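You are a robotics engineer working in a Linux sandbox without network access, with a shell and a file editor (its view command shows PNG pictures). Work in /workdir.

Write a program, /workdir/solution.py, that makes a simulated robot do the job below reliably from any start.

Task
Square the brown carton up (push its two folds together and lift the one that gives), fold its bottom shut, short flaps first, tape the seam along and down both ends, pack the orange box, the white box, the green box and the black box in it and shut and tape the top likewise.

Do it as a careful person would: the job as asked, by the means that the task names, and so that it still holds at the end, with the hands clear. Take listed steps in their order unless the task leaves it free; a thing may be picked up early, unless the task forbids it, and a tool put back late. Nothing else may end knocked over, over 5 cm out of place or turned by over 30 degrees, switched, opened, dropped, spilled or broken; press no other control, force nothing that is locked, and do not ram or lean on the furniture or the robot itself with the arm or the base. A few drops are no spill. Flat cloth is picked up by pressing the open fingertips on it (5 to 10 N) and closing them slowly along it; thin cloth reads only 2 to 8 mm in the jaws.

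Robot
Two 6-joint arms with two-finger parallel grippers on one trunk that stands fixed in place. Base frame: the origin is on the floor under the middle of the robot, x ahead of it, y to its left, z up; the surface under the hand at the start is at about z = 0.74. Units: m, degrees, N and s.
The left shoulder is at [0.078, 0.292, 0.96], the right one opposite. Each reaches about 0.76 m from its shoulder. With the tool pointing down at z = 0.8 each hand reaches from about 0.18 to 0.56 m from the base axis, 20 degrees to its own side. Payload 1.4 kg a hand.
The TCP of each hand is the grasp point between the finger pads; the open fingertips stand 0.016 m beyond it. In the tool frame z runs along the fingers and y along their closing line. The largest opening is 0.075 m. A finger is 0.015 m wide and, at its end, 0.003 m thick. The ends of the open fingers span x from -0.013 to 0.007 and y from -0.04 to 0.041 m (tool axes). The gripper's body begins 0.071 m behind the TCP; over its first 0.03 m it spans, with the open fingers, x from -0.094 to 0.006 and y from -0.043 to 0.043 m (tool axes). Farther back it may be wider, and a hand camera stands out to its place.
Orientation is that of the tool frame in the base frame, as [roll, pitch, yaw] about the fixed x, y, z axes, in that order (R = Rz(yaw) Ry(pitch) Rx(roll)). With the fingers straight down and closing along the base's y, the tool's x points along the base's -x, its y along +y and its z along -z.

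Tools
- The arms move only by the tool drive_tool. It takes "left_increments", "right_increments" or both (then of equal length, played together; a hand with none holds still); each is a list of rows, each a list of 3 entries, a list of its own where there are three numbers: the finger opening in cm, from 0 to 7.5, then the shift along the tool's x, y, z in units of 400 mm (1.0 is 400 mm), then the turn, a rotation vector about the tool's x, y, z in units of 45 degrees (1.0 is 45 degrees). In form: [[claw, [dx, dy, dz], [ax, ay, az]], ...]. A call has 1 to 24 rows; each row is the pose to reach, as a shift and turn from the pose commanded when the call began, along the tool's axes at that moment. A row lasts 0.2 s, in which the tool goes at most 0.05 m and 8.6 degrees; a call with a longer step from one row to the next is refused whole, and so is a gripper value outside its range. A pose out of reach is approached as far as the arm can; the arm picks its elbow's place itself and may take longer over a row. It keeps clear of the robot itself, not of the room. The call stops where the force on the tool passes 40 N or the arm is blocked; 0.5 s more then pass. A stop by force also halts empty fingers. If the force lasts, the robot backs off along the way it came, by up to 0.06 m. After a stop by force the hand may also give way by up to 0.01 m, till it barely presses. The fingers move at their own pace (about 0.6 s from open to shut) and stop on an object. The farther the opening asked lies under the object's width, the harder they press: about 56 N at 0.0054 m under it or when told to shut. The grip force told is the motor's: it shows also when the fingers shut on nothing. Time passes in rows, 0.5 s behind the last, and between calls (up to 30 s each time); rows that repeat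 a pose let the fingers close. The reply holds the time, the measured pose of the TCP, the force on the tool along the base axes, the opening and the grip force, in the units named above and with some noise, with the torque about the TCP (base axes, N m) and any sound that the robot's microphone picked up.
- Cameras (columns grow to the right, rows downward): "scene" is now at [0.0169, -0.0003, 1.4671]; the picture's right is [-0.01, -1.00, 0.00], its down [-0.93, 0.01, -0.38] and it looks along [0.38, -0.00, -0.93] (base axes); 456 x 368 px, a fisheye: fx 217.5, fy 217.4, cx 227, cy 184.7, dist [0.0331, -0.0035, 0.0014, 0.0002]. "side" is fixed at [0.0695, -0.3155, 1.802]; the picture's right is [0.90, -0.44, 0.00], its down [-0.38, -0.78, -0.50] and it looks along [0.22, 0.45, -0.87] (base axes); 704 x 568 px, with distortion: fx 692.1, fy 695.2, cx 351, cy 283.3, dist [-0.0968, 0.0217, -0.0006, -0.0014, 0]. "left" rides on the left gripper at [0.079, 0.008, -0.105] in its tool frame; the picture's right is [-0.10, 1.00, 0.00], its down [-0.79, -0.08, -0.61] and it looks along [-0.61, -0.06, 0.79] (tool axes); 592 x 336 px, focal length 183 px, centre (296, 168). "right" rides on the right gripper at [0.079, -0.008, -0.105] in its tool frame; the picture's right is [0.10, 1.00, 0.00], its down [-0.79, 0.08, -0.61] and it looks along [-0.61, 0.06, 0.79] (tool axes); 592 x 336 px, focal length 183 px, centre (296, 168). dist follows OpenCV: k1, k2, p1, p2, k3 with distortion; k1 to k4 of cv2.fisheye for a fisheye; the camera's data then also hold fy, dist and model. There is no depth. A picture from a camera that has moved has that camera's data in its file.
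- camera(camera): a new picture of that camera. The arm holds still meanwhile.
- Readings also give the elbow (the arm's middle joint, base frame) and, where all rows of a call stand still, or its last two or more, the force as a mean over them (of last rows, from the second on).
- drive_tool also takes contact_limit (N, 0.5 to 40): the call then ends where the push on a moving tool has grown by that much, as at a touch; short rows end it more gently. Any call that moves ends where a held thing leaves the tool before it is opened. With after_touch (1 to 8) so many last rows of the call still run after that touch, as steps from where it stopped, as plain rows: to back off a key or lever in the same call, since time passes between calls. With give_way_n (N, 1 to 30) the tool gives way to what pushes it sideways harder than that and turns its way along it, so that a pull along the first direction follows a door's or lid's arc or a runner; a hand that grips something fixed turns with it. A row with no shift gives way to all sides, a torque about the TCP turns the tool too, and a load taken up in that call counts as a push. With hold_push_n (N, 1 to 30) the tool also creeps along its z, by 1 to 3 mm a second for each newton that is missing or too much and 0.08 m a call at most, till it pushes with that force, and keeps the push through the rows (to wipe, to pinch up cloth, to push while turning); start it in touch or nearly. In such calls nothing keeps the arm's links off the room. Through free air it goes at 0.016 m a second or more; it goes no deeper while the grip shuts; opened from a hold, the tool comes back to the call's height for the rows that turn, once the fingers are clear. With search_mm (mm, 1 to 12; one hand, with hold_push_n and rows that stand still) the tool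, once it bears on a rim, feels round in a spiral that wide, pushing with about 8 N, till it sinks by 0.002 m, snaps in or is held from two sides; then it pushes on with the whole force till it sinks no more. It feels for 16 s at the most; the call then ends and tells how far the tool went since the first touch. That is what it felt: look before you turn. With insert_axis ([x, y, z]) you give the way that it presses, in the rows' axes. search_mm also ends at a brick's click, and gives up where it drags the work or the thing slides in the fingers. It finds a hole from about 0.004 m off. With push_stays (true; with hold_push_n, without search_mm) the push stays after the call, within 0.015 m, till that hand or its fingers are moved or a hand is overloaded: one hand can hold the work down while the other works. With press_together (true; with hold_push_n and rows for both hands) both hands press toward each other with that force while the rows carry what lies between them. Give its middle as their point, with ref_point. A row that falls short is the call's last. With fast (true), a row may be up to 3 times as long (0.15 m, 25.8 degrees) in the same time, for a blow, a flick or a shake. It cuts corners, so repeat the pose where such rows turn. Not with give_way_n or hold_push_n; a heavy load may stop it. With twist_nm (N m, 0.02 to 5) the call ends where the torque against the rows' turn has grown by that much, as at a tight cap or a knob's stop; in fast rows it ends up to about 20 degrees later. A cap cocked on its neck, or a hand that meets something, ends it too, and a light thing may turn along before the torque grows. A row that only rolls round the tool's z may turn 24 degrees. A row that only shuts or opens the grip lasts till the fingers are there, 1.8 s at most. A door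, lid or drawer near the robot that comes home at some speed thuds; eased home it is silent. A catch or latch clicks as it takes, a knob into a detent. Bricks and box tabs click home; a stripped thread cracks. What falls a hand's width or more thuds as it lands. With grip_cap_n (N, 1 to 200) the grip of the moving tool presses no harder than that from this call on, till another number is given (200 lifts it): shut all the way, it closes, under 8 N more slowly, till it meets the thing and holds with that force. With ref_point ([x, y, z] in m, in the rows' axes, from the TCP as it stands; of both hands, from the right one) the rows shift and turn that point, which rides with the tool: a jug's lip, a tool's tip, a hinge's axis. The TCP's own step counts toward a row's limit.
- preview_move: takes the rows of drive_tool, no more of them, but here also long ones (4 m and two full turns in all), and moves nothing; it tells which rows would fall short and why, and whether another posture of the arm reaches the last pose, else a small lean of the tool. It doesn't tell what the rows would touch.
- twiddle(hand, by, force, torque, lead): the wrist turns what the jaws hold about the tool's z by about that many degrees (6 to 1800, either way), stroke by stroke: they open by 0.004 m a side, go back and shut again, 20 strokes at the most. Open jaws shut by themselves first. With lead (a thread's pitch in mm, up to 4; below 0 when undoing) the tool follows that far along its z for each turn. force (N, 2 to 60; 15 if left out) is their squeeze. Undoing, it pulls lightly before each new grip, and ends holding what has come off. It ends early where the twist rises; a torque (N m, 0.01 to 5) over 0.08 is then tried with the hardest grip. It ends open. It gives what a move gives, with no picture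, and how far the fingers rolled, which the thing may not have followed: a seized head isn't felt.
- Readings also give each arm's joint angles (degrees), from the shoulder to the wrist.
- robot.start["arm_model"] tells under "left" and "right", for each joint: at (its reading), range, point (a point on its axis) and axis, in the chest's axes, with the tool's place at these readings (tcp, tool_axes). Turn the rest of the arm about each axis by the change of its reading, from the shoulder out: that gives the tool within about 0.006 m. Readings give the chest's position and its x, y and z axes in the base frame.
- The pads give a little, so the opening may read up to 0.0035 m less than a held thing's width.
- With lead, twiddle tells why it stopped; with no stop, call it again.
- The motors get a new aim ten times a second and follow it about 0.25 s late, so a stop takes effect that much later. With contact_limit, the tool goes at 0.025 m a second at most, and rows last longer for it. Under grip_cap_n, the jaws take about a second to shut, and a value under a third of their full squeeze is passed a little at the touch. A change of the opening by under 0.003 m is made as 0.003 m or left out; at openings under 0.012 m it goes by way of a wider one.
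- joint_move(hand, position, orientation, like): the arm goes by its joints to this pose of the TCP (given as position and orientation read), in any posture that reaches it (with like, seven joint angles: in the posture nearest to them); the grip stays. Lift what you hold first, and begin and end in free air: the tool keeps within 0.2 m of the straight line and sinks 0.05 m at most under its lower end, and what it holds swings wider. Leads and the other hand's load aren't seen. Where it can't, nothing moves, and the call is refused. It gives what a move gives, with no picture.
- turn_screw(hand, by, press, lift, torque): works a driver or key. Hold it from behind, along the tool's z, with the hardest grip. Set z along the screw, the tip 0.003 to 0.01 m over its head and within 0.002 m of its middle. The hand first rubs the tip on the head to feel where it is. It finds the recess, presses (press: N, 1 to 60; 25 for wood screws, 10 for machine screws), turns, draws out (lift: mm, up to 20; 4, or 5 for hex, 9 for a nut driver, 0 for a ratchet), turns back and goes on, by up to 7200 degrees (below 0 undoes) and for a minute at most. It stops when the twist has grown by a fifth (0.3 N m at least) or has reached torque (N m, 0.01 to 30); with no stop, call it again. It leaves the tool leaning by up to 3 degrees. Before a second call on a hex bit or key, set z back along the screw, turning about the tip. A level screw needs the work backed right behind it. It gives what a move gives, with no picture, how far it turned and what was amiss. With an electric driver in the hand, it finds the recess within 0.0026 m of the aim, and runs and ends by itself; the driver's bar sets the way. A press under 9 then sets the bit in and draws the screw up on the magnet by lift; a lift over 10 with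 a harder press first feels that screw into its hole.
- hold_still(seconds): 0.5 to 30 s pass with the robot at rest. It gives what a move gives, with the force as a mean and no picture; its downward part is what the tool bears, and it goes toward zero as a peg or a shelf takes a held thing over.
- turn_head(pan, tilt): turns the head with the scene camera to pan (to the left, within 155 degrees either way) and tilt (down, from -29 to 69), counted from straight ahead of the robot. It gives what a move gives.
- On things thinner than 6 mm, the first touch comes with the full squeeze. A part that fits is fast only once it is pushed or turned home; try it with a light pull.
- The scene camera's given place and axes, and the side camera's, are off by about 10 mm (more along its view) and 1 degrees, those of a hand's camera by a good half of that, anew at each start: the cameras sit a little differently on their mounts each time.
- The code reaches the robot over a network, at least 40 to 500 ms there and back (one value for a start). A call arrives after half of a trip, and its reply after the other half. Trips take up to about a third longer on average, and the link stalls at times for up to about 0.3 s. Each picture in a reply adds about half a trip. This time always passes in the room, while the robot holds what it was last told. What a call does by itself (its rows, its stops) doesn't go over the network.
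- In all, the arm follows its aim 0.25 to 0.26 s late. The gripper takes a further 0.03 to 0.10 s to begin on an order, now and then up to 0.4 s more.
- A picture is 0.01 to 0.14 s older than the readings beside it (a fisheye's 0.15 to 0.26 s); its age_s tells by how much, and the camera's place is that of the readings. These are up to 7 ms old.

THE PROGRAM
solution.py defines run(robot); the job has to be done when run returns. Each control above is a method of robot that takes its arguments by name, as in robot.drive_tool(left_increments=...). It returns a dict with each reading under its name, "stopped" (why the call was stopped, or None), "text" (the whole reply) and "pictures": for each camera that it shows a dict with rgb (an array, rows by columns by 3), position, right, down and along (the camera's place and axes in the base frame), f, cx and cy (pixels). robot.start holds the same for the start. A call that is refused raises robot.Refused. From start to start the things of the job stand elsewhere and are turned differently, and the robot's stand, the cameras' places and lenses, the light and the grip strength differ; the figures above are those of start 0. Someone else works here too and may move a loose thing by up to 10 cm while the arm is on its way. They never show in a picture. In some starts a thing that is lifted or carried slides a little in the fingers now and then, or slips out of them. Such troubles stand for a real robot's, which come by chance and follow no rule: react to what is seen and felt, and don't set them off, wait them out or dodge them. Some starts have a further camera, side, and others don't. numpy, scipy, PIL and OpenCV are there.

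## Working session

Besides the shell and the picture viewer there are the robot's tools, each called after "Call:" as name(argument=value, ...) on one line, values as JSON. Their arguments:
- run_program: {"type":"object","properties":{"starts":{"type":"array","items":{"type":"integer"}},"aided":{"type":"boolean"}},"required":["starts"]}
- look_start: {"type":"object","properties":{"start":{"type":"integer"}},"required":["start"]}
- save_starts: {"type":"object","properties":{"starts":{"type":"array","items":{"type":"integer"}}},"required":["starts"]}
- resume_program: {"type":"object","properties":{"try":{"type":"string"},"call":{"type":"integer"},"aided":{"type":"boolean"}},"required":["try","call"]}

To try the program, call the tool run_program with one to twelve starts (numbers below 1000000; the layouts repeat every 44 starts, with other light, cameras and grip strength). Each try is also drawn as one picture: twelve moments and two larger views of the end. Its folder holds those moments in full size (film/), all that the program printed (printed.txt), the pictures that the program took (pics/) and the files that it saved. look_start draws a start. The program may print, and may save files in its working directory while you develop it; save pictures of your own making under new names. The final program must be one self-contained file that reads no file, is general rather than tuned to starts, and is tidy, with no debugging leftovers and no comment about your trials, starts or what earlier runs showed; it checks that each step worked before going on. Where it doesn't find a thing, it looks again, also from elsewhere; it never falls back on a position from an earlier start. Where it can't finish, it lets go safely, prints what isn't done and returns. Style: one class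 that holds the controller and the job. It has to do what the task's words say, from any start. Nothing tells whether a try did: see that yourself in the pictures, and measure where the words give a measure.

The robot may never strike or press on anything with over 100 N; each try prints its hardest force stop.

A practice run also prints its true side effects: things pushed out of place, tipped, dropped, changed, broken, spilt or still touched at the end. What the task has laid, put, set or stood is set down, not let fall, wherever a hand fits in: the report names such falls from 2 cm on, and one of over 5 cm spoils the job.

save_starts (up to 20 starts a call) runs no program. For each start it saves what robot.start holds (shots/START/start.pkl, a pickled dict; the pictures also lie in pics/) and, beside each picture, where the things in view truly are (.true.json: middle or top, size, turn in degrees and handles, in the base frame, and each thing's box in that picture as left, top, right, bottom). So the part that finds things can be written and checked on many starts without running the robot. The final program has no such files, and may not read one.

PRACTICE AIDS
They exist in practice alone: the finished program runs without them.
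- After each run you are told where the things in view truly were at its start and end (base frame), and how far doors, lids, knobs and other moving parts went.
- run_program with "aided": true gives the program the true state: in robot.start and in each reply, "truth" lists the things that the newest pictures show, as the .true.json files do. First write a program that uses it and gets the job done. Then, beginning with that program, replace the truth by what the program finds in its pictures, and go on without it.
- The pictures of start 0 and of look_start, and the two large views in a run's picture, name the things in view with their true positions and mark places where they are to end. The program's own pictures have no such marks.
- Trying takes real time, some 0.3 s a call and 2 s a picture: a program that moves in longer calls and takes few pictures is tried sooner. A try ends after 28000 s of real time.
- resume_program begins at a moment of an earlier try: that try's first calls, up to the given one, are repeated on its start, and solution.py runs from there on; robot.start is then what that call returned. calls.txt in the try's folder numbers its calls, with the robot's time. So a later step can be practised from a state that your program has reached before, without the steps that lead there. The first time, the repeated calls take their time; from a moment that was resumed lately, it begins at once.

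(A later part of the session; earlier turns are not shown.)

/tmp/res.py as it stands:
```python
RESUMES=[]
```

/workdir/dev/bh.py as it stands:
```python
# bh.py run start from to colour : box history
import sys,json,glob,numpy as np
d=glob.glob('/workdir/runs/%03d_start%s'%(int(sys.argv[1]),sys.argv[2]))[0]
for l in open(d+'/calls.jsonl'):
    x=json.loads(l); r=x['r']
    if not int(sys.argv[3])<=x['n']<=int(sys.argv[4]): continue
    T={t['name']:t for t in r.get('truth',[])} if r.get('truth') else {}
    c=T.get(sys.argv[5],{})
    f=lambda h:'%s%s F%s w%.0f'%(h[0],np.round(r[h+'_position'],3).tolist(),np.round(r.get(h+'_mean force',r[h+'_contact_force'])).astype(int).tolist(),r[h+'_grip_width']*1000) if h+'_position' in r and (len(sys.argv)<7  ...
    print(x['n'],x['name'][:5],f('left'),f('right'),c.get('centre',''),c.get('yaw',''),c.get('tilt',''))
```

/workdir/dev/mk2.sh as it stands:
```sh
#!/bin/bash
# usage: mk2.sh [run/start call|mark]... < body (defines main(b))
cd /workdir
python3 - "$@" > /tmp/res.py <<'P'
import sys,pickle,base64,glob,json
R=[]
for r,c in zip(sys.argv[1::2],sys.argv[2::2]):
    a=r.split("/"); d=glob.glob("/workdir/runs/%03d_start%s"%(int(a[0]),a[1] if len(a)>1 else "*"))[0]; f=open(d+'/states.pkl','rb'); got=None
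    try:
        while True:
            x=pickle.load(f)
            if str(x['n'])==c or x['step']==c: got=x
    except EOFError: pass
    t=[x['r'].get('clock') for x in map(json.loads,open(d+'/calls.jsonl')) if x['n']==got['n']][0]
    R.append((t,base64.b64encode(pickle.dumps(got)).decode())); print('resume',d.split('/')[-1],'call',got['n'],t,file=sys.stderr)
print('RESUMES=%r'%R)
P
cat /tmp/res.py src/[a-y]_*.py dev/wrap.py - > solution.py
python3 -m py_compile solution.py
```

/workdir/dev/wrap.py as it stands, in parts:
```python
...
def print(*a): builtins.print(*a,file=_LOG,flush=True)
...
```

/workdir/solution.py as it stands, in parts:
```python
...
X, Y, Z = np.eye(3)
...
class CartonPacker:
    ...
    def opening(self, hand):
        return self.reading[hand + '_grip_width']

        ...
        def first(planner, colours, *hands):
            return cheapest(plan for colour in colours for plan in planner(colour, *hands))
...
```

View /tmp/t.png

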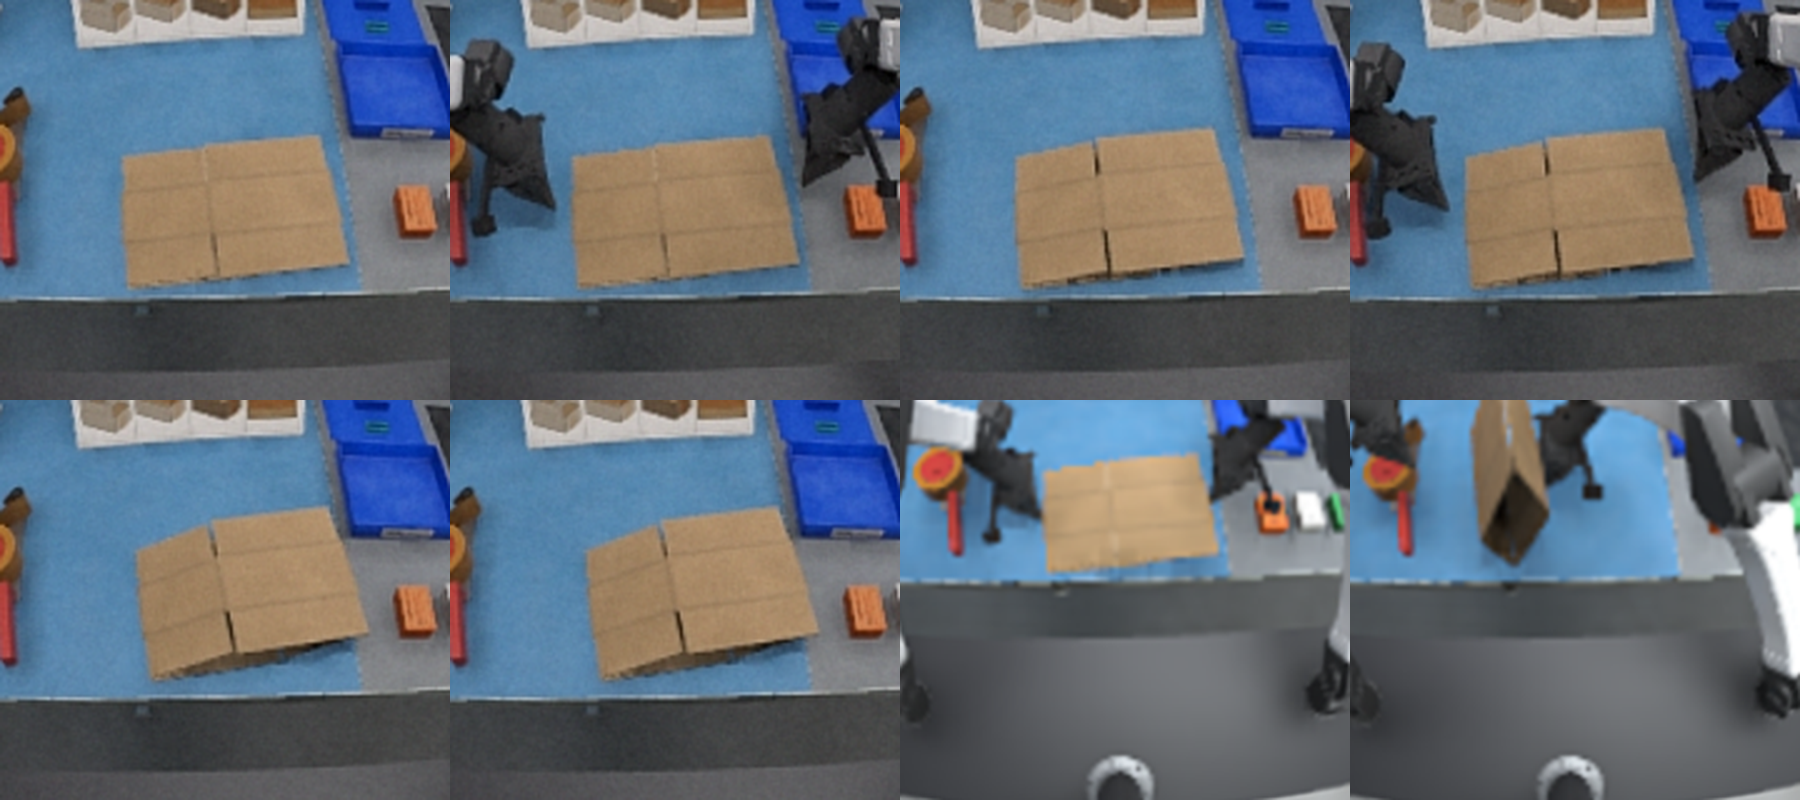

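```bash
cd /workdir; cp solution.py /tmp/final_094.py; grep -a "FAILED squared\|FAILED stood" runs/0[89]*/log.txt | cut -c1-170 | head -30; cat > dev/opening.py <<'E'
# opening.py runs...: fold angle and forces while the flat is opened
import sys,json,glob,numpy as np
for run in sys.argv[1:]:
  for d in sorted(glob.glob('/workdir/runs/%03d_start*'%int(run))):
    try: X=[json.loads(l) for l in open(d+'/calls.jsonl')]
    except: continue
    holds=[i for i,x in enumerate(X) if x['name']=='hold_still' and x['r']['clock']-X[i-1]['r'].get('clock',X[i-2]['r'].get('clock',0))>19]
    for h in holds[:1]:
        out=[]
        for x in X[h-13:h]:
            r=x['r']; T={t['name']:t for t in r.get('truth') or []}
            a=T.get('brown carton left wall',{}).get('now') or (180-T['brown carton back wall']['now'] if 'brown carton back wall' in T else -1)
            if 'left_position' in r: out.append('%d/%d/%d'%(a,np.linalg.norm(r.get('right_mean force',r['right_contact_force'])),T.get('brown carton',{}).get('tilt',-1)))
        print(d[-9:],' '.join(out))
E
python3 dev/opening.py 93 91 | cut -c1-170
```

```text
runs/080_start29/log.txt:#339 FAILED squared | the carton did not open | open_flat<square_up
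runs/091_start210/log.txt:#317 FAILED stood | the carton is not where it was | confirm_carton<stand_up
runs/091_start210/log.txt:#336 FAILED stood | the carton is not where it was | confirm_carton<stand_up
runs/091_start233/log.txt:#153 FAILED squared | right hand out of reach, approached as far as the arm can | play<play<move<flank<shift_flat<square_up
runs/091_start233/log.txt:#174 FAILED squared | right hand out of reach, approached as far as the arm can | play<play<move<flank<shift_flat<square_up
runs/091_start233/log.txt:#195 FAILED squared | right hand out of reach, approached as far as the arm can | play<play<move<flank<shift_flat<square_up
runs/091_start233/log.txt:#216 FAILED squared | right hand out of reach, approached as far as the arm can | play<play<move<flank<shift_flat<square_up
runs/091_start233/log.txt:#237 FAILED squared | right hand out of reach, approached as far as the arm can | play<play<move<flank<shift_flat<square_up
runs/091_start233/log.txt:#258 FAILED squared | right hand out of reach, approached as far as the arm can | play<play<move<flank<shift_flat<square_up
_start307 2/1/-1 2/1/-1 2/1/-1 2/9/-1 2/11/-1 16/20/-1 17/28/-1 60/7/-1 121/7/-1 120/2/-1 129/4/-1 135/8/-1 135/19/-1
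_start308 2/2/-1 2/1/-1 2/0/-1 2/8/-1 2/11/-1 16/20/-1 16/29/-1 58/10/-1 122/7/-1 120/3/-1 129/3/-1 135/7/-1 135/22/-1
_start309 2/2/-1 2/2/-1 2/1/-1 2/9/-1 5/12/-1 16/21/-1 16/29/-1 59/9/-1 124/6/-1 122/3/-1 130/3/-1 135/11/-1 135/28/-1
_start310 2/2/-1 2/1/-1 2/1/-1 2/11/-1 2/13/-1 14/22/-1 15/30/-1 60/7/-1 125/6/-1 121/3/-1 130/3/-1 135/9/-1 135/22/-1
_start312 2/1/-1 2/2/-1 2/1/-1 2/11/-1 2/12/-1 2/23/-1 15/30/-1 58/12/-1 124/7/-1 121/4/-1 131/3/-1 135/10/-1 135/24/-1
_start313 2/3/-1 2/4/-1 2/9/-1 2/11/-1 17/19/-1 17/28/-1 59/7/-1 117/8/-1 116/4/-1 125/2/-1 132/3/-1 135/7/-1 135/18/-1
_start317 2/2/-1 2/2/-1 2/1/-1 2/8/-1 2/11/-1 2/21/-1 18/29/-1 58/14/-1 122/6/-1 120/3/-1 129/3/-1 135/6/-1 135/22/-1
_start321 2/1/0 2/0/0 2/9/0 2/11/5 16/20/0 16/29/0 58/11/0 109/20/1 114/5/0 123/5/0 130/3/0 134/2/0 135/12/0
_start325 2/2/-1 2/2/-1 2/1/-1 2/10/-1 2/11/-1 16/21/-1 16/30/-1 57/10/-1 118/9/-1 117/3/-1 127/3/-1 133/3/-1 135/12/-1
_start330 2/2/-1 2/2/-1 2/8/-1 2/11/-1 2/23/-1 17/29/-1 58/11/-1 117/9/-1 116/4/-1 126/3/-1 132/2/-1 135/10/-1 135/21/-1
_start341 2/2/-1 2/2/-1 2/2/-1 2/9/-1 2/12/-1 15/21/-1 16/28/-1 58/9/-1 123/6/-1 120/3/-1 130/3/-1 135/10/-1 135/25/-1
_start342 2/1/-1 2/7/-1 2/12/-1 16/20/-1 17/28/-1 60/5/-1 110/14/-1 113/5/-1 124/3/-1 129/4/-1 134/4/-1 135/10/-1 135/18/-1
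_start202 2/2/0 2/2/0 2/2/0 2/9/0 2/13/6 2/20/6 16/29/0 60/10/0 121/6/4 119/3/0 128/3/0 135/5/0 135/21/0
_start203 2/1/-1 2/2/-1 2/0/-1 2/8/-1 2/11/-1 16/20/-1 18/28/-1 58/6/-1 120/7/-1 119/3/-1 129/4/-1 135/5/-1 135/18/-1
_start206 2/1/0 2/1/0 2/1/0 2/8/0 6/12/3 16/20/0 17/28/0 58/6/0 121/6/4 119/4/0 129/3/0 135/4/0 135/16/0
_start207 2/1/-1 2/8/-1 2/11/-1 2/19/-1 2/26/-1 47/2/-1 108/16/-1 111/5/-1 122/5/-1 128/3/-1 131/2/-1 135/4/-1 135/13/-1
_start210 2/3/0 2/9/0 2/10/5 15/19/0 16/27/0 58/5/0 109/16/2 114/6/0 123/4/0 129/5/0 134/6/0 135/10/0 135/18/0
_start211 2/1/-1 2/7/-1 2/12/-1 16/20/-1 16/29/-1 60/5/-1 110/13/-1 113/4/-1 123/5/-1 131/4/-1 135/5/-1 135/10/-1 135/19/-1
_start216 2/1/-1 2/0/-1 2/1/-1 2/8/-1 2/12/-1 16/21/-1 17/29/-1 59/7/-1 123/6/-1 120/2/-1 129/3/-1 135/8/-1 135/22/-1
_start217 2/2/-1 2/9/-1 2/11/-1 17/20/-1 17/29/-1 59/7/-1 110/17/-1 114/6/-1 124/5/-1 130/4/-1 134/4/-1 135/11/-1 135/20/-1
_start235 2/2/-1 2/3/-1 2/1/-1 2/8/-1 2/12/-1 16/21/-1 17/29/-1 57/7/-1 115/9/-1 118/4/-1 128/3/-1 134/3/-1 135/16/-1
_start241 2/3/-1 2/7/-1 2/10/-1 16/20/-1 17/28/-1 59/7/-1 109/19/-1 113/6/-1 123/4/-1 130/3/-1 133/4/-1 135/6/-1 135/20/-1
_start243 2/2/-1 2/2/-1 2/1/-1 2/8/-1 2/12/-1 16/19/-1 17/28/-1 58/10/-1 121/5/-1 119/3/-1 128/3/-1 135/2/-1 135/20/-1
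```

```bash
cd /workdir; echo "LAST='squared'" | dev/mk2.sh
```

```text
(no output)
```

Call:
run_program(starts=[2032], aided=true)

```text
start 2032: the program ran to its end; ended at 444 s after 246 calls; force stops 0; side effects: none; picture: runs/095_start2032/film.png
truly, at the start (base frame, m): brown carton middle [0.423, 0.038, 0.742], turned -85.0 degrees; orange box middle [0.659, -0.111, 0.757], turned -6.0 degrees; brown carton inside top [0.384, 0.034, 0.808], turned -85.0 degrees; white box middle [0.591, -0.019, 0.757], turned -79.0 degrees; green box middle [0.614, 0.122, 0.757], turned -162.0 degrees; black box middle [0.722, 0.006, 0.757], turned -77.0 degrees; brown carton back bottom flap middle [0.356, -0.099, 0.75], turned to 0.0 degrees (shut 90.0, open 0.0); brown carton back wall middle [0.435, -0.092, 0.75], turned to 178.0 degrees (shut 90.0, open 0.0); brown carton left bottom flap middle [0.346, 0.061, 0.748], turned to 0.0 degrees (shut 90.0, open 0.0); brown carton left wall middle [0.421, 0.068, 0.748], turned to 2.0 degrees (shut 90.0, open 0.0); brown carton front bottom flap middle [0.345, 0.031, 0.742], turned to 0.0 degrees (shut 90.0, open 0.0); brown carton left top flap middle [0.495, 0.074, 0.748], turned to 0.0 degrees (shut 90.0, open 0.0); red tape gun middle [0.482, 0.339, 0.769], turned 12.0 degrees; brown carton back top flap middle [0.513, -0.085, 0.75], turned to 0.0 degrees (shut 90.0, open 0.0); brown carton front top flap middle [0.502, 0.044, 0.742], turned to 0.0 degrees (shut 90.0, open 0.0); roll hub middle [0.39, 0.505, 0.756], turned -90.0 degrees
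truly, at the end (base frame, m): orange box middle [0.41, -0.303, 0.757], turned 0.0 degrees; brown carton inside top [0.387, 0.006, 0.808], turned -83.0 degrees; white box middle [0.413, -0.465, 0.757], turned 0.0 degrees; green box middle [0.411, -0.384, 0.757], turned 180.0 degrees; black box middle [0.411, -0.547, 0.757], turned 0.0 degrees; roll hub middle [0.39, 0.505, 0.756], turned -90.0 degrees; clamp disc middle [0.4, 0.645, 0.747], turned -90.0 degrees; white guide roller middle [0.505, 0.485, 0.762], turned -90.0 degrees; guard film roll middle [0.39, 0.785, 0.755], turned -90.0 degrees; red tape gun middle [0.482, 0.339, 0.769], turned 12.0 degrees
truly, parts that move: brown carton back bottom flap turns from 90 (shut) to 0 (open) degrees: 0 at the start, 0 to 0.6 on the way, 0.5 at the end; brown carton back wall turns from 90 (shut) to 0 (open) degrees: 178 at the start, 45 to 178 on the way, 87.8 at the end; brown carton left bottom flap turns from 90 (shut) to 0 (open) degrees: 0 at the start, 0 to 0.4 on the way, 0.2 at the end; brown carton left wall turns from 90 (shut) to 0 (open) degrees: 2 at the start, 2 to 135 on the way, 92.2 at the end; brown carton front bottom flap turns from 90 (shut) to 0 (open) degrees: 0 at the start, 0 to 0.1 on the way, 0.1 at the end; brown carton left top flap turns from 90 (shut) to 0 (open) degrees: 0 at the start, 0 to 3.4 on the way, 1.2 at the end; brown carton back top flap turns from 90 (shut) to 0 (open) degrees: 0 at the start, 0 to 0 on the way, 0 at the end; brown carton front top flap turns from 90 (shut) to 0 (open) degrees: 0 at the start, 0 to 0.1 on the way, 0.1 at the end
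```

```bash
cd /workdir; cat > dev/mk3.sh <<'E'
#!/bin/bash
# usage: mk3.sh run/start mark clock... < body : resume state of a dev run at other clocks (for resuming plain runs)
cd /workdir
dev/mk2.sh $1 $2
shift; shift
python3 - "$@" <<'P'
import sys,re
s=open('/workdir/solution.py').read(); first,rest=s.split('\n',1)
R=eval(first[8:]); open('/workdir/solution.py','w').write('RESUMES=%r\n'%[(float(t),R[0][1]) for t in sys.argv[1:]]+rest)
P
E
chmod +x dev/mk3.sh; echo "LAST='squared'" | dev/mk3.sh 95/2032 lined 385.8; python3 dev/opening.py 95; python3 dev/bh.py 95 2032 222 240 "brown carton" | cut -c1-170; tail -8 runs/095_start2032/log.txt | cut -c1-200
```

```text
start2032 2/3/-1 2/9/-1 2/11/-1 2/20/-1 2/28/-1 55/3/-1 107/17/-1 111/6/-1 122/5/-1 129/6/-1 133/6/-1 135/11/-1 135/19/-1
222 camer     
223 drive l[0.41, 0.152, 0.779] F[0, 1, 1] w0 r[0.444, -0.211, 0.773] F[0, 0, 1] w0   
224 drive l[0.41, 0.153, 0.776] F[0, 0, 2] w0 r[0.443, -0.21, 0.771] F[1, 1, 0] w0   
225 drive l[0.409, 0.152, 0.757] F[-1, 2, 8] w0 r[0.441, -0.21, 0.755] F[-1, -4, 11] w0   
226 drive l[0.41, 0.152, 0.759] F[2, 0, -1] w0 r[0.442, -0.209, 0.758] F[2, 0, 0] w0   
227 drive l[0.408, 0.148, 0.76] F[0, 0, -1] w0 r[0.442, -0.204, 0.761] F[3, 0, -1] w0   
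228 drive l[0.409, 0.142, 0.76] F[-1, 1, 0] w0 r[0.441, -0.2, 0.761] F[3, 0, -2] w0   
229 drive l[0.409, 0.14, 0.761] F[0, 0, 0] w0 r[0.441, -0.198, 0.761] F[3, 0, -2] w0   
230 drive l[0.413, 0.132, 0.763] F[-5, 8, 1] w0 r[0.442, -0.19, 0.764] F[4, -8, -1] w0   
231 drive l[0.413, 0.131, 0.763] F[-5, 12, 2] w0 r[0.442, -0.188, 0.795] F[1, -11, -1] w0   
232 drive l[0.413, 0.128, 0.763] F[-4, 20, 5] w0 r[0.44, -0.185, 0.797] F[5, -20, 1] w0   
233 drive l[0.414, 0.126, 0.764] F[-7, 29, 6] w0 r[0.44, -0.182, 0.799] F[3, -28, 2] w0   
234 drive l[0.41, 0.145, 0.758] F[-2, 6, 5] w0 r[0.437, -0.127, 0.867] F[1, -4, 0] w0   
235 drive l[0.41, 0.149, 0.758] F[0, 14, 3] w0 r[0.426, -0.02, 0.884] F[-1, -9, 15] w0   
236 drive l[0.412, 0.224, 0.956] F[1, -1, 0] w0 r[0.427, -0.012, 0.882] F[-2, 0, 7] w0   
237 drive l[0.407, 0.226, 0.956] F[0, 0, -1] w0 r[0.424, 0.008, 0.872] F[-3, 0, 5] w0   
238 drive l[0.407, 0.226, 0.957] F[0, 0, -1] w0 r[0.422, 0.022, 0.862] F[-3, 1, 5] w0   
239 drive l[0.407, 0.226, 0.957] F[0, 0, 0] w0 r[0.422, 0.029, 0.856] F[-3, 1, 5] w0   
240 drive l[0.407, 0.226, 0.957] F[0, 0, -1] w0 r[0.421, 0.032, 0.853] F[-3, -2, 11] w0   
   pick black right [ 0.    16.     0.     0.014] 0.0486 True
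== MARK lined call 218 t=375
   carton [ 0.428 -0.027  4.992 -0.04 ] 0.93 
   confirm [-0.  0.  0.] [106  96]
   carton [0.426 0.015 6.733 1.488] 0.92 {'fold': 90}
   carton [ 0.368  0.018 21.899 -2.132] 0.18 
== MARK squared call 246 t=443
The carton is packed, and shut and taped at both ends.resume 095_start2032 call 218 375.0
```

Call:
resume_program(try="094_start2032", call=227, aided=true)

```text
start 2032: the program ran to its end; ended at 501 s after 59 calls; force stops 0; side effects: none; picture: runs/096_start2032/film.png
truly, at the start (base frame, m): brown carton middle [0.423, 0.038, 0.742], turned -85.0 degrees; orange box middle [0.659, -0.111, 0.757], turned -6.0 degrees; brown carton inside top [0.384, 0.034, 0.808], turned -85.0 degrees; white box middle [0.591, -0.019, 0.757], turned -79.0 degrees; green box middle [0.614, 0.122, 0.757], turned -162.0 degrees; black box middle [0.722, 0.006, 0.757], turned -77.0 degrees; brown carton back bottom flap middle [0.356, -0.099, 0.75], turned to 0.0 degrees (shut 90.0, open 0.0); brown carton back wall middle [0.435, -0.092, 0.75], turned to 178.0 degrees (shut 90.0, open 0.0); brown carton left bottom flap middle [0.346, 0.061, 0.748], turned to 0.0 degrees (shut 90.0, open 0.0); brown carton left wall middle [0.421, 0.068, 0.748], turned to 2.0 degrees (shut 90.0, open 0.0); brown carton front bottom flap middle [0.345, 0.031, 0.742], turned to 0.0 degrees (shut 90.0, open 0.0); brown carton left top flap middle [0.495, 0.074, 0.748], turned to 0.0 degrees (shut 90.0, open 0.0); red tape gun middle [0.482, 0.339, 0.769], turned 12.0 degrees; brown carton back top flap middle [0.513, -0.085, 0.75], turned to 0.0 degrees (shut 90.0, open 0.0); brown carton front top flap middle [0.502, 0.044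, 0.742], turned to 0.0 degrees (shut 90.0, open 0.0); roll hub middle [0.39, 0.505, 0.756], turned -90.0 degrees
truly, at the end (base frame, m): brown carton middle [0.438, 0.007, 0.742], turned -82.0 degrees; orange box middle [0.409, -0.303, 0.757], turned -1.0 degrees; brown carton inside top [0.399, 0.001, 0.808], turned -82.0 degrees; white box middle [0.412, -0.384, 0.757], turned -1.0 degrees; green box middle [0.411, -0.465, 0.757], turned 180.0 degrees; black box middle [0.411, -0.544, 0.757], turned 180.0 degrees; roll hub middle [0.39, 0.505, 0.756], turned -90.0 degrees; clamp disc middle [0.4, 0.645, 0.747], turned -90.0 degrees; white guide roller middle [0.505, 0.485, 0.762], turned -90.0 degrees; guard film roll middle [0.39, 0.785, 0.755], turned -90.0 degrees; red tape gun middle [0.482, 0.339, 0.769], turned 12.0 degrees
truly, parts that move: brown carton back bottom flap turns from 90 (shut) to 0 (open) degrees: 0 at the start, 0 to 0.7 on the way, 0.5 at the end; brown carton back wall turns from 90 (shut) to 0 (open) degrees: 178 at the start, 110.3 to 178 on the way, 145 at the end; brown carton left bottom flap turns from 90 (shut) to 0 (open) degrees: 0 at the start, 0 to 0.3 on the way, 0.2 at the end; brown carton left wall turns from 90 (shut) to 0 (open) degrees: 2 at the start, 2 to 69.7 on the way, 35 at the end; brown carton front bottom flap turns from 90 (shut) to 0 (open) degrees: 0 at the start, 0 to 0.5 on the way, 0.4 at the end; brown carton left top flap turns from 90 (shut) to 0 (open) degrees: 0 at the start, 0 to 0 on the way, 0 at the end; brown carton back top flap turns from 90 (shut) to 0 (open) degrees: 0 at the start, 0 to 0 on the way, 0 at the end; brown carton front top flap turns from 90 (shut) to 0 (open) degrees: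 0 at the start, 0 to 0.2 on the way, 0.1 at the end
```

```bash
cd /workdir; cat runs/096_start2032/log.txt | cut -c1-200; cat > dev/op2.py <<'E'
import sys,json,glob,numpy as np
d=glob.glob('/workdir/runs/%03d_start%s'%(int(sys.argv[1]),sys.argv[2]))[0]
for l in open(d+'/calls.jsonl'):
    x=json.loads(l); r=x['r']
    if not int(sys.argv[3])<=x['n']<=int(sys.argv[4]) or 'left_position' not in r: continue
    T={t['name']:t for t in r.get('truth') or []}
    f=lambda h:'%s%s F%s'%(h[0],np.round(np.array(r[h+'_position'])*1000).astype(int).tolist(),np.round(r.get(h+'_mean force',r[h+'_contact_force'])).astype(int).tolist())
    g=lambda n:'%s%s'%(n[0],np.round(np.array(T['brown carton %s wall'%n]['centre'])*1000).astype(int).tolist()) if 'brown carton %s wall'%n in T else ''
    a=T.get('brown carton left wall',{}).get('now') or (180-T['brown carton back wall']['now'] if 'brown carton back wall' in T else -1)
    print(x['n'],f('left'),f('right'),round(a),g('left'),g('back'),g('right'),T.get('brown carton',{}).get('tilt',''))
E
python3 dev/op2.py 96 2032 222 277 | grep -v "^24[0-9] xx" | cut -c1-170
```

```text
   carton [ 0.428 -0.027  4.981 -0.014] 0.92 
   confirm [-0. -0.  0.] [105  97]
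#235 FAILED squared | the carton did not open | open_flat<square_up
#235  l[0.415 0.135 0.74 ] F[-1.  5. -1.] r[ 0.44  -0.183  0.754] F[ 0. -6.  1.]  [0.424, 0.04, 0.742] -85.0 0
   carton [ 0.432 -0.018  6.815  0.331] 0.69 
   confirm [-0. -0.  0.] [106  66]
   carton [ 0.387 -0.087  7.931 -0.11 ] 0.40 {'fold': 90}
   carton [ 0.334 -0.087  7.669  0.424] 0.00 
   carton [  0.418  -0.069 -79.115 -14.401] 0.62 {'fold': 90}
   carton [  0.358  -0.055 -81.874   0.939] 0.20 
== MARK squared call 277 t=501
The carton is packed, and shut and taped at both ends.
223 l[411, 154, 778] F[1, 0, 0] r[443, -211, 772] F[0, 0, 1] 2 l[421, 67, 748] b[435, -92, 750]  0
224 l[411, 152, 777] F[0, 0, 2] r[445, -210, 772] F[0, 1, 1] 2 l[421, 67, 748] b[435, -92, 750]  0
225 l[410, 151, 757] F[-3, 2, 8] r[442, -209, 755] F[-2, -4, 12] 2 l[421, 67, 748] b[435, -92, 750]  0
226 l[410, 151, 760] F[2, 0, -3] r[443, -209, 759] F[3, 0, -1] 2 l[421, 67, 748] b[435, -92, 750]  0
227 l[410, 146, 760] F[1, 0, 0] r[443, -204, 760] F[0, 0, -2] 2 l[421, 67, 748] b[435, -92, 750]  0
228 l[410, 142, 761] F[0, 0, -1] r[442, -200, 761] F[3, 0, -2] 2 l[421, 67, 748] b[435, -92, 750]  0
229 l[412, 139, 763] F[-1, 1, -1] r[442, -197, 762] F[3, 0, -2] 2 l[421, 67, 748] b[435, -92, 750]  0
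230 l[413, 133, 762] F[-1, 7, 2] r[441, -190, 762] F[3, -8, -1] 2 l[422, 68, 748] b[435, -91, 750]  0
231 l[413, 132, 762] F[-1, 11, 4] r[442, -187, 793] F[2, -11, -1] 2 l[422, 69, 754] b[436, -89, 772]  5
232 l[413, 129, 763] F[-5, 21, 5] r[441, -184, 796] F[5, -20, 1] 2 l[422, 69, 755] b[436, -89, 774]  6
233 l[413, 127, 763] F[-6, 28, 5] r[441, -182, 797] F[3, -27, 2] 2 l[422, 69, 755] b[436, -89, 774]  6
234 l[411, 147, 759] F[0, 8, 6] r[440, -157, 860] F[2, -18, 5] 2 l[421, 84, 767] b[435, -67, 818]  18
235 l[413, 135, 760] F[-1, 5, -1] r[440, -189, 769] F[0, -6, 1] 5 l[422, 70, 751] b[434, -89, 757]  0
236 l[414, 143, 777] F[2, 0, -1] r[441, -184, 770] F[0, -1, 1] 10 l[422, 76, 767] b[436, -83, 765]  4
237 l[412, 144, 777] F[2, -1, -2] r[442, -193, 785] F[3, 1, -2] 10 l[420, 76, 767] b[436, -83, 766]  4
238 l[414, 146, 805] F[0, -2, 0] r[442, -193, 786] F[2, 0, -1] 10 l[420, 78, 757] b[435, -80, 769]  0
239 l[411, 147, 806] F[1, -1, -1] r[444, -196, 810] F[1, 0, 0] 10 l[420, 78, 757] b[435, -80, 769]  0
240 l[417, 150, 844] F[0, -1, -1] r[441, -196, 811] F[1, 0, -1] 10 l[420, 78, 757] b[435, -80, 769]  0
241 l[412, 152, 844] F[0, 0, -2] r[444, -199, 847] F[1, 0, -1] 10 l[420, 78, 757] b[435, -80, 769]  0
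242 l[417, 158, 892] F[0, 0, 0] r[440, -199, 849] F[0, 1, -1] 10 l[420, 78, 757] b[435, -80, 769]  0
243 l[414, 158, 892] F[1, -1, -1] r[446, -203, 893] F[1, 1, 0] 10 l[420, 78, 757] b[435, -80, 769]  0
244 l[422, 179, 1002] F[0, 0, 0] r[440, -203, 895] F[-1, 0, -2] 10 l[420, 78, 757] b[435, -80, 769]  0
245 l[416, 180, 1004] F[-1, 0, -1] r[442, -223, 996] F[3, 0, 2] 10 l[420, 78, 757] b[435, -80, 769]  0
246 l[415, 180, 1003] F[3, -1, 0] r[440, -223, 997] F[-1, -1, -1] 10 l[420, 78, 757] b[435, -80, 769]  0
247 l[415, 180, 1003] F[4, 0, 0] r[440, -224, 998] F[4, 0, 2] 10 l[420, 78, 757] b[435, -80, 769]  0
248 l[414, 180, 1003] F[1, 0, 1] r[164, -518, 1015] F[0, -1, 1] 10 l[420, 78, 757] b[435, -80, 769]  0
249 l[165, 518, 1014] F[1, 1, 1] r[164, -519, 1015] F[0, -2, 1] -1    0
251 l[407, 166, 860] F[-3, 0, 1] r[452, -202, 857] F[-3, 0, 1] 10 l[420, 78, 757] b[435, -80, 769]  0
252 l[410, 162, 802] F[0, 0, 2] r[454, -201, 798] F[0, 0, 1] 10 l[420, 78, 757] b[435, -80, 769]  0
254 l[410, 162, 778] F[0, 1, 1] r[453, -201, 772] F[-2, 0, 1] 10 l[420, 78, 757] b[435, -80, 769]  0
255 l[408, 160, 776] F[0, -1, 1] r[453, -201, 772] F[-2, 0, 1] 10 l[420, 78, 757] b[435, -80, 769]  0
256 l[406, 160, 757] F[-3, 4, 11] r[452, -200, 755] F[-2, -2, 9] 10 l[420, 78, 757] b[435, -80, 769]  0
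257 l[407, 160, 759] F[-1, 2, 1] r[453, -199, 759] F[2, 0, -1] 10 l[420, 78, 757] b[435, -80, 769]  0
258 l[407, 156, 760] F[-2, 0, 0] r[452, -195, 761] F[3, 1, -1] 10 l[420, 78, 757] b[435, -80, 769]  0
259 l[408, 152, 760] F[-1, 0, 1] r[452, -192, 761] F[3, 1, -1] 10 l[420, 78, 757] b[435, -80, 769]  0
260 l[409, 148, 762] F[-2, 1, -1] r[450, -189, 761] F[0, 1, -1] 10 l[420, 78, 757] b[435, -80, 769]  0
261 l[412, 139, 763] F[0, 6, 0] r[449, -178, 764] F[0, -7, -1] 12 l[420, 75, 759] b[436, -83, 771]  0
262 l[413, 136, 764] F[-2, 9, 0] r[449, -167, 802] F[2, -9, 2] 29 l[421, 80, 778] b[437, -72, 809]  0
263 l[422, 102, 782] F[-2, 4, -1] r[443, -132, 825] F[1, -3, 2] 69 l[428, 72, 825] b[437, -51, 881]  2
264 l[425, 94, 788] F[-3, 7, 0] r[441, -122, 832] F[-1, -7, 1] 70 l[432, 74, 833] b[440, -39, 906]  6
265 l[411, 142, 764] F[0, 0, 1] r[442, -108, 870] F[0, -1, -1] 39 l[428, 76, 805] b[446, -27, 915]  31
266 l[410, 145, 764] F[0, 0, 1] r[431, -9, 874] F[-4, -2, 0] 39 l[423, 105, 807] b[431, 59, 951]  56
267 l[408, 234, 956] F[0, 0, -2] r[432, -9, 873] F[-3, -2, 1] 39 l[423, 106, 806] b[431, 59, 951]  56
268 l[404, 235, 957] F[0, 0, -1] r[428, 7, 862] F[-4, -2, 0] 39 l[422, 112, 805] b[428, 79, 954]  62
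269 l[404, 235, 957] F[0, 0, -1] r[426, 18, 852] F[-1, -1, 0] 38 l[421, 116, 804] b[425, 95, 955]  67
270 l[404, 235, 957] F[0, 0, -1] r[424, 24, 847] F[-3, -3, 3] 38 l[421, 118, 803] b[424, 102, 955]  69
271 l[404, 235, 957] F[0, 0, -1] r[423, 30, 847] F[-3, -5, 9] 38 l[420, 120, 802] b[423, 107, 955]  70
272 l[404, 235, 957] F[0, 0, -1] r[420, 37, 848] F[0, -6, 14] 38 l[420, 122, 802] b[422, 113, 954]  71
273 l[404, 235, 958] F[0, 0, 0] r[421, 38, 845] F[0, -5, 13] 38 l[420, 128, 803] b[423, 113, 955]  69
274 l[404, 235, 958] F[1, -1, 0] r[441, -88, 850] F[4, 1, -1] 35 l[428, 86, 804] b[445, -15, 919]  34
275 l[404, 235, 958] F[1, 0, 0] r[450, -121, 953] F[-1, 0, -1] 35 l[428, 81, 803] b[447, -29, 909]  29
276 l[166, 522, 1014] F[2, 2, 1] r[164, -517, 1015] F[2, -1, 1] -1    0
```

```bash
cd /workdir; python3 - <<'E'
import sys,json,glob,numpy as np
rows=[]
for d in sorted(glob.glob('/workdir/runs/08[1-9]_start*')+glob.glob('/workdir/runs/09[0-5]_start*')):
    try: X=[json.loads(l) for l in open(d+'/calls.jsonl')]
    except: continue
    X=[x for x in X if 'left_position' in x['r']]
    holds=[i for i,x in enumerate(X) if i and x['name']=='hold_still' and x['r']['clock']-X[i-1]['r']['clock']>19]
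    if not holds: continue
    h=holds[0]
    def ang(r):
        T={t['name']:t for t in r.get('truth') or []}
        return T.get('brown carton left wall',{}).get('now') or (180-T['brown carton back wall']['now'] if 'brown carton back wall' in T else -1)
    ks=[i for i in range(h-14,h) if 40<ang(X[i]['r'])<70]
    if not ks: continue
    k=ks[0]; R=lambda i:X[k+i]['r']
    z=lambda i,hd='left':R(i)[hd+'_position'][2]*1000
    F=lambda i,hd='left':R(i).get(hd+'_mean force',R(i)[hd+'_contact_force'])
    a=[ang(R(i)) for i in (-3,-2,-1)]
    grp=next((j for j in range(3) if a[j]>4),3)
    rows.append((grp,z(-4)-z(-9),z(-2)-z(-9),F(-9)[2],z(-4,'right')-z(-9,'right'),F(-9,'right')[2],R(-4)['left_position'][0],d[-12:]))
rows.sort()
import collections
for g in range(4):
    v=np.array([r[1:7] for r in rows if r[0]==g])
    if len(v): print('opens in group',g,'n',len(v),'mean',v.mean(0).round(2),'sd',v.std(0).round(2))
for r in rows:
    if r[0]>=2: print(np.round(r[:7],2),r[7])
E
```

```text
opens in group 0 n 7 mean [ 3.63  3.66 11.67  7.47 12.94  0.36] sd [0.53 0.88 3.34 0.88 3.36 0.02]
opens in group 1 n 33 mean [ 4.49  4.65 10.89  7.82 10.59  0.39] sd [0.68 0.79 2.98 0.72 3.1  0.03]
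opens in group 2 n 10 mean [ 4.32  4.77 11.75  6.96 12.46  0.37] sd [0.42 0.43 3.25 0.56 2.   0.02]
opens in group 3 n 8 mean [ 4.54  5.05  8.98  7.19 11.2   0.4 ] sd [0.56 0.62 1.36 0.97 2.6  0.02]
[ 2.    3.7   4.4  11.53  6.9  12.75  0.35] 90_start1028
[ 2.    3.8   4.3  17.31  6.7  10.06  0.37] 90_start1021
[ 2.    4.    4.4  15.57  7.7  10.88  0.38] 093_start330
[ 2.    4.1   4.6   9.75  7.1  16.43  0.37] 091_start202
[ 2.    4.2   4.8   8.74  7.   10.61  0.39] 90_start1011
[ 2.    4.3   4.3   9.48  5.9  14.91  0.35] 093_start312
[ 2.    4.5   4.9   9.89  7.6  10.74  0.34] 092_start233
[ 2.    4.8   5.1   7.14  7.6  11.92  0.39] /081_start81
[ 2.    4.8   5.6  12.27  6.2  14.21  0.35] /081_start45
[ 2.    5.    5.3  15.84  6.9  12.05  0.37] 093_start317
[3.   3.5  4.   9.02 6.8  9.03 0.39] 086_start125
[3.   4.3  4.3  9.17 7.3  9.08 0.4 ] 086_start110
[ 3.    4.3   4.8   8.26  8.8  12.28  0.42] 091_start207
[ 3.    4.3   5.   11.    6.4  17.18  0.35] 90_start1045
[ 3.    4.7   5.2   9.47  6.4  11.28  0.37] 086_start112
[3.   4.8  5.7  6.34 6.5  8.38 0.43] 086_start117
[ 3.    4.8   5.5  10.48  6.5  11.01  0.41] /081_start20
[ 3.    5.6   5.9   8.13  8.8  11.34  0.41] 95_start2032
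```

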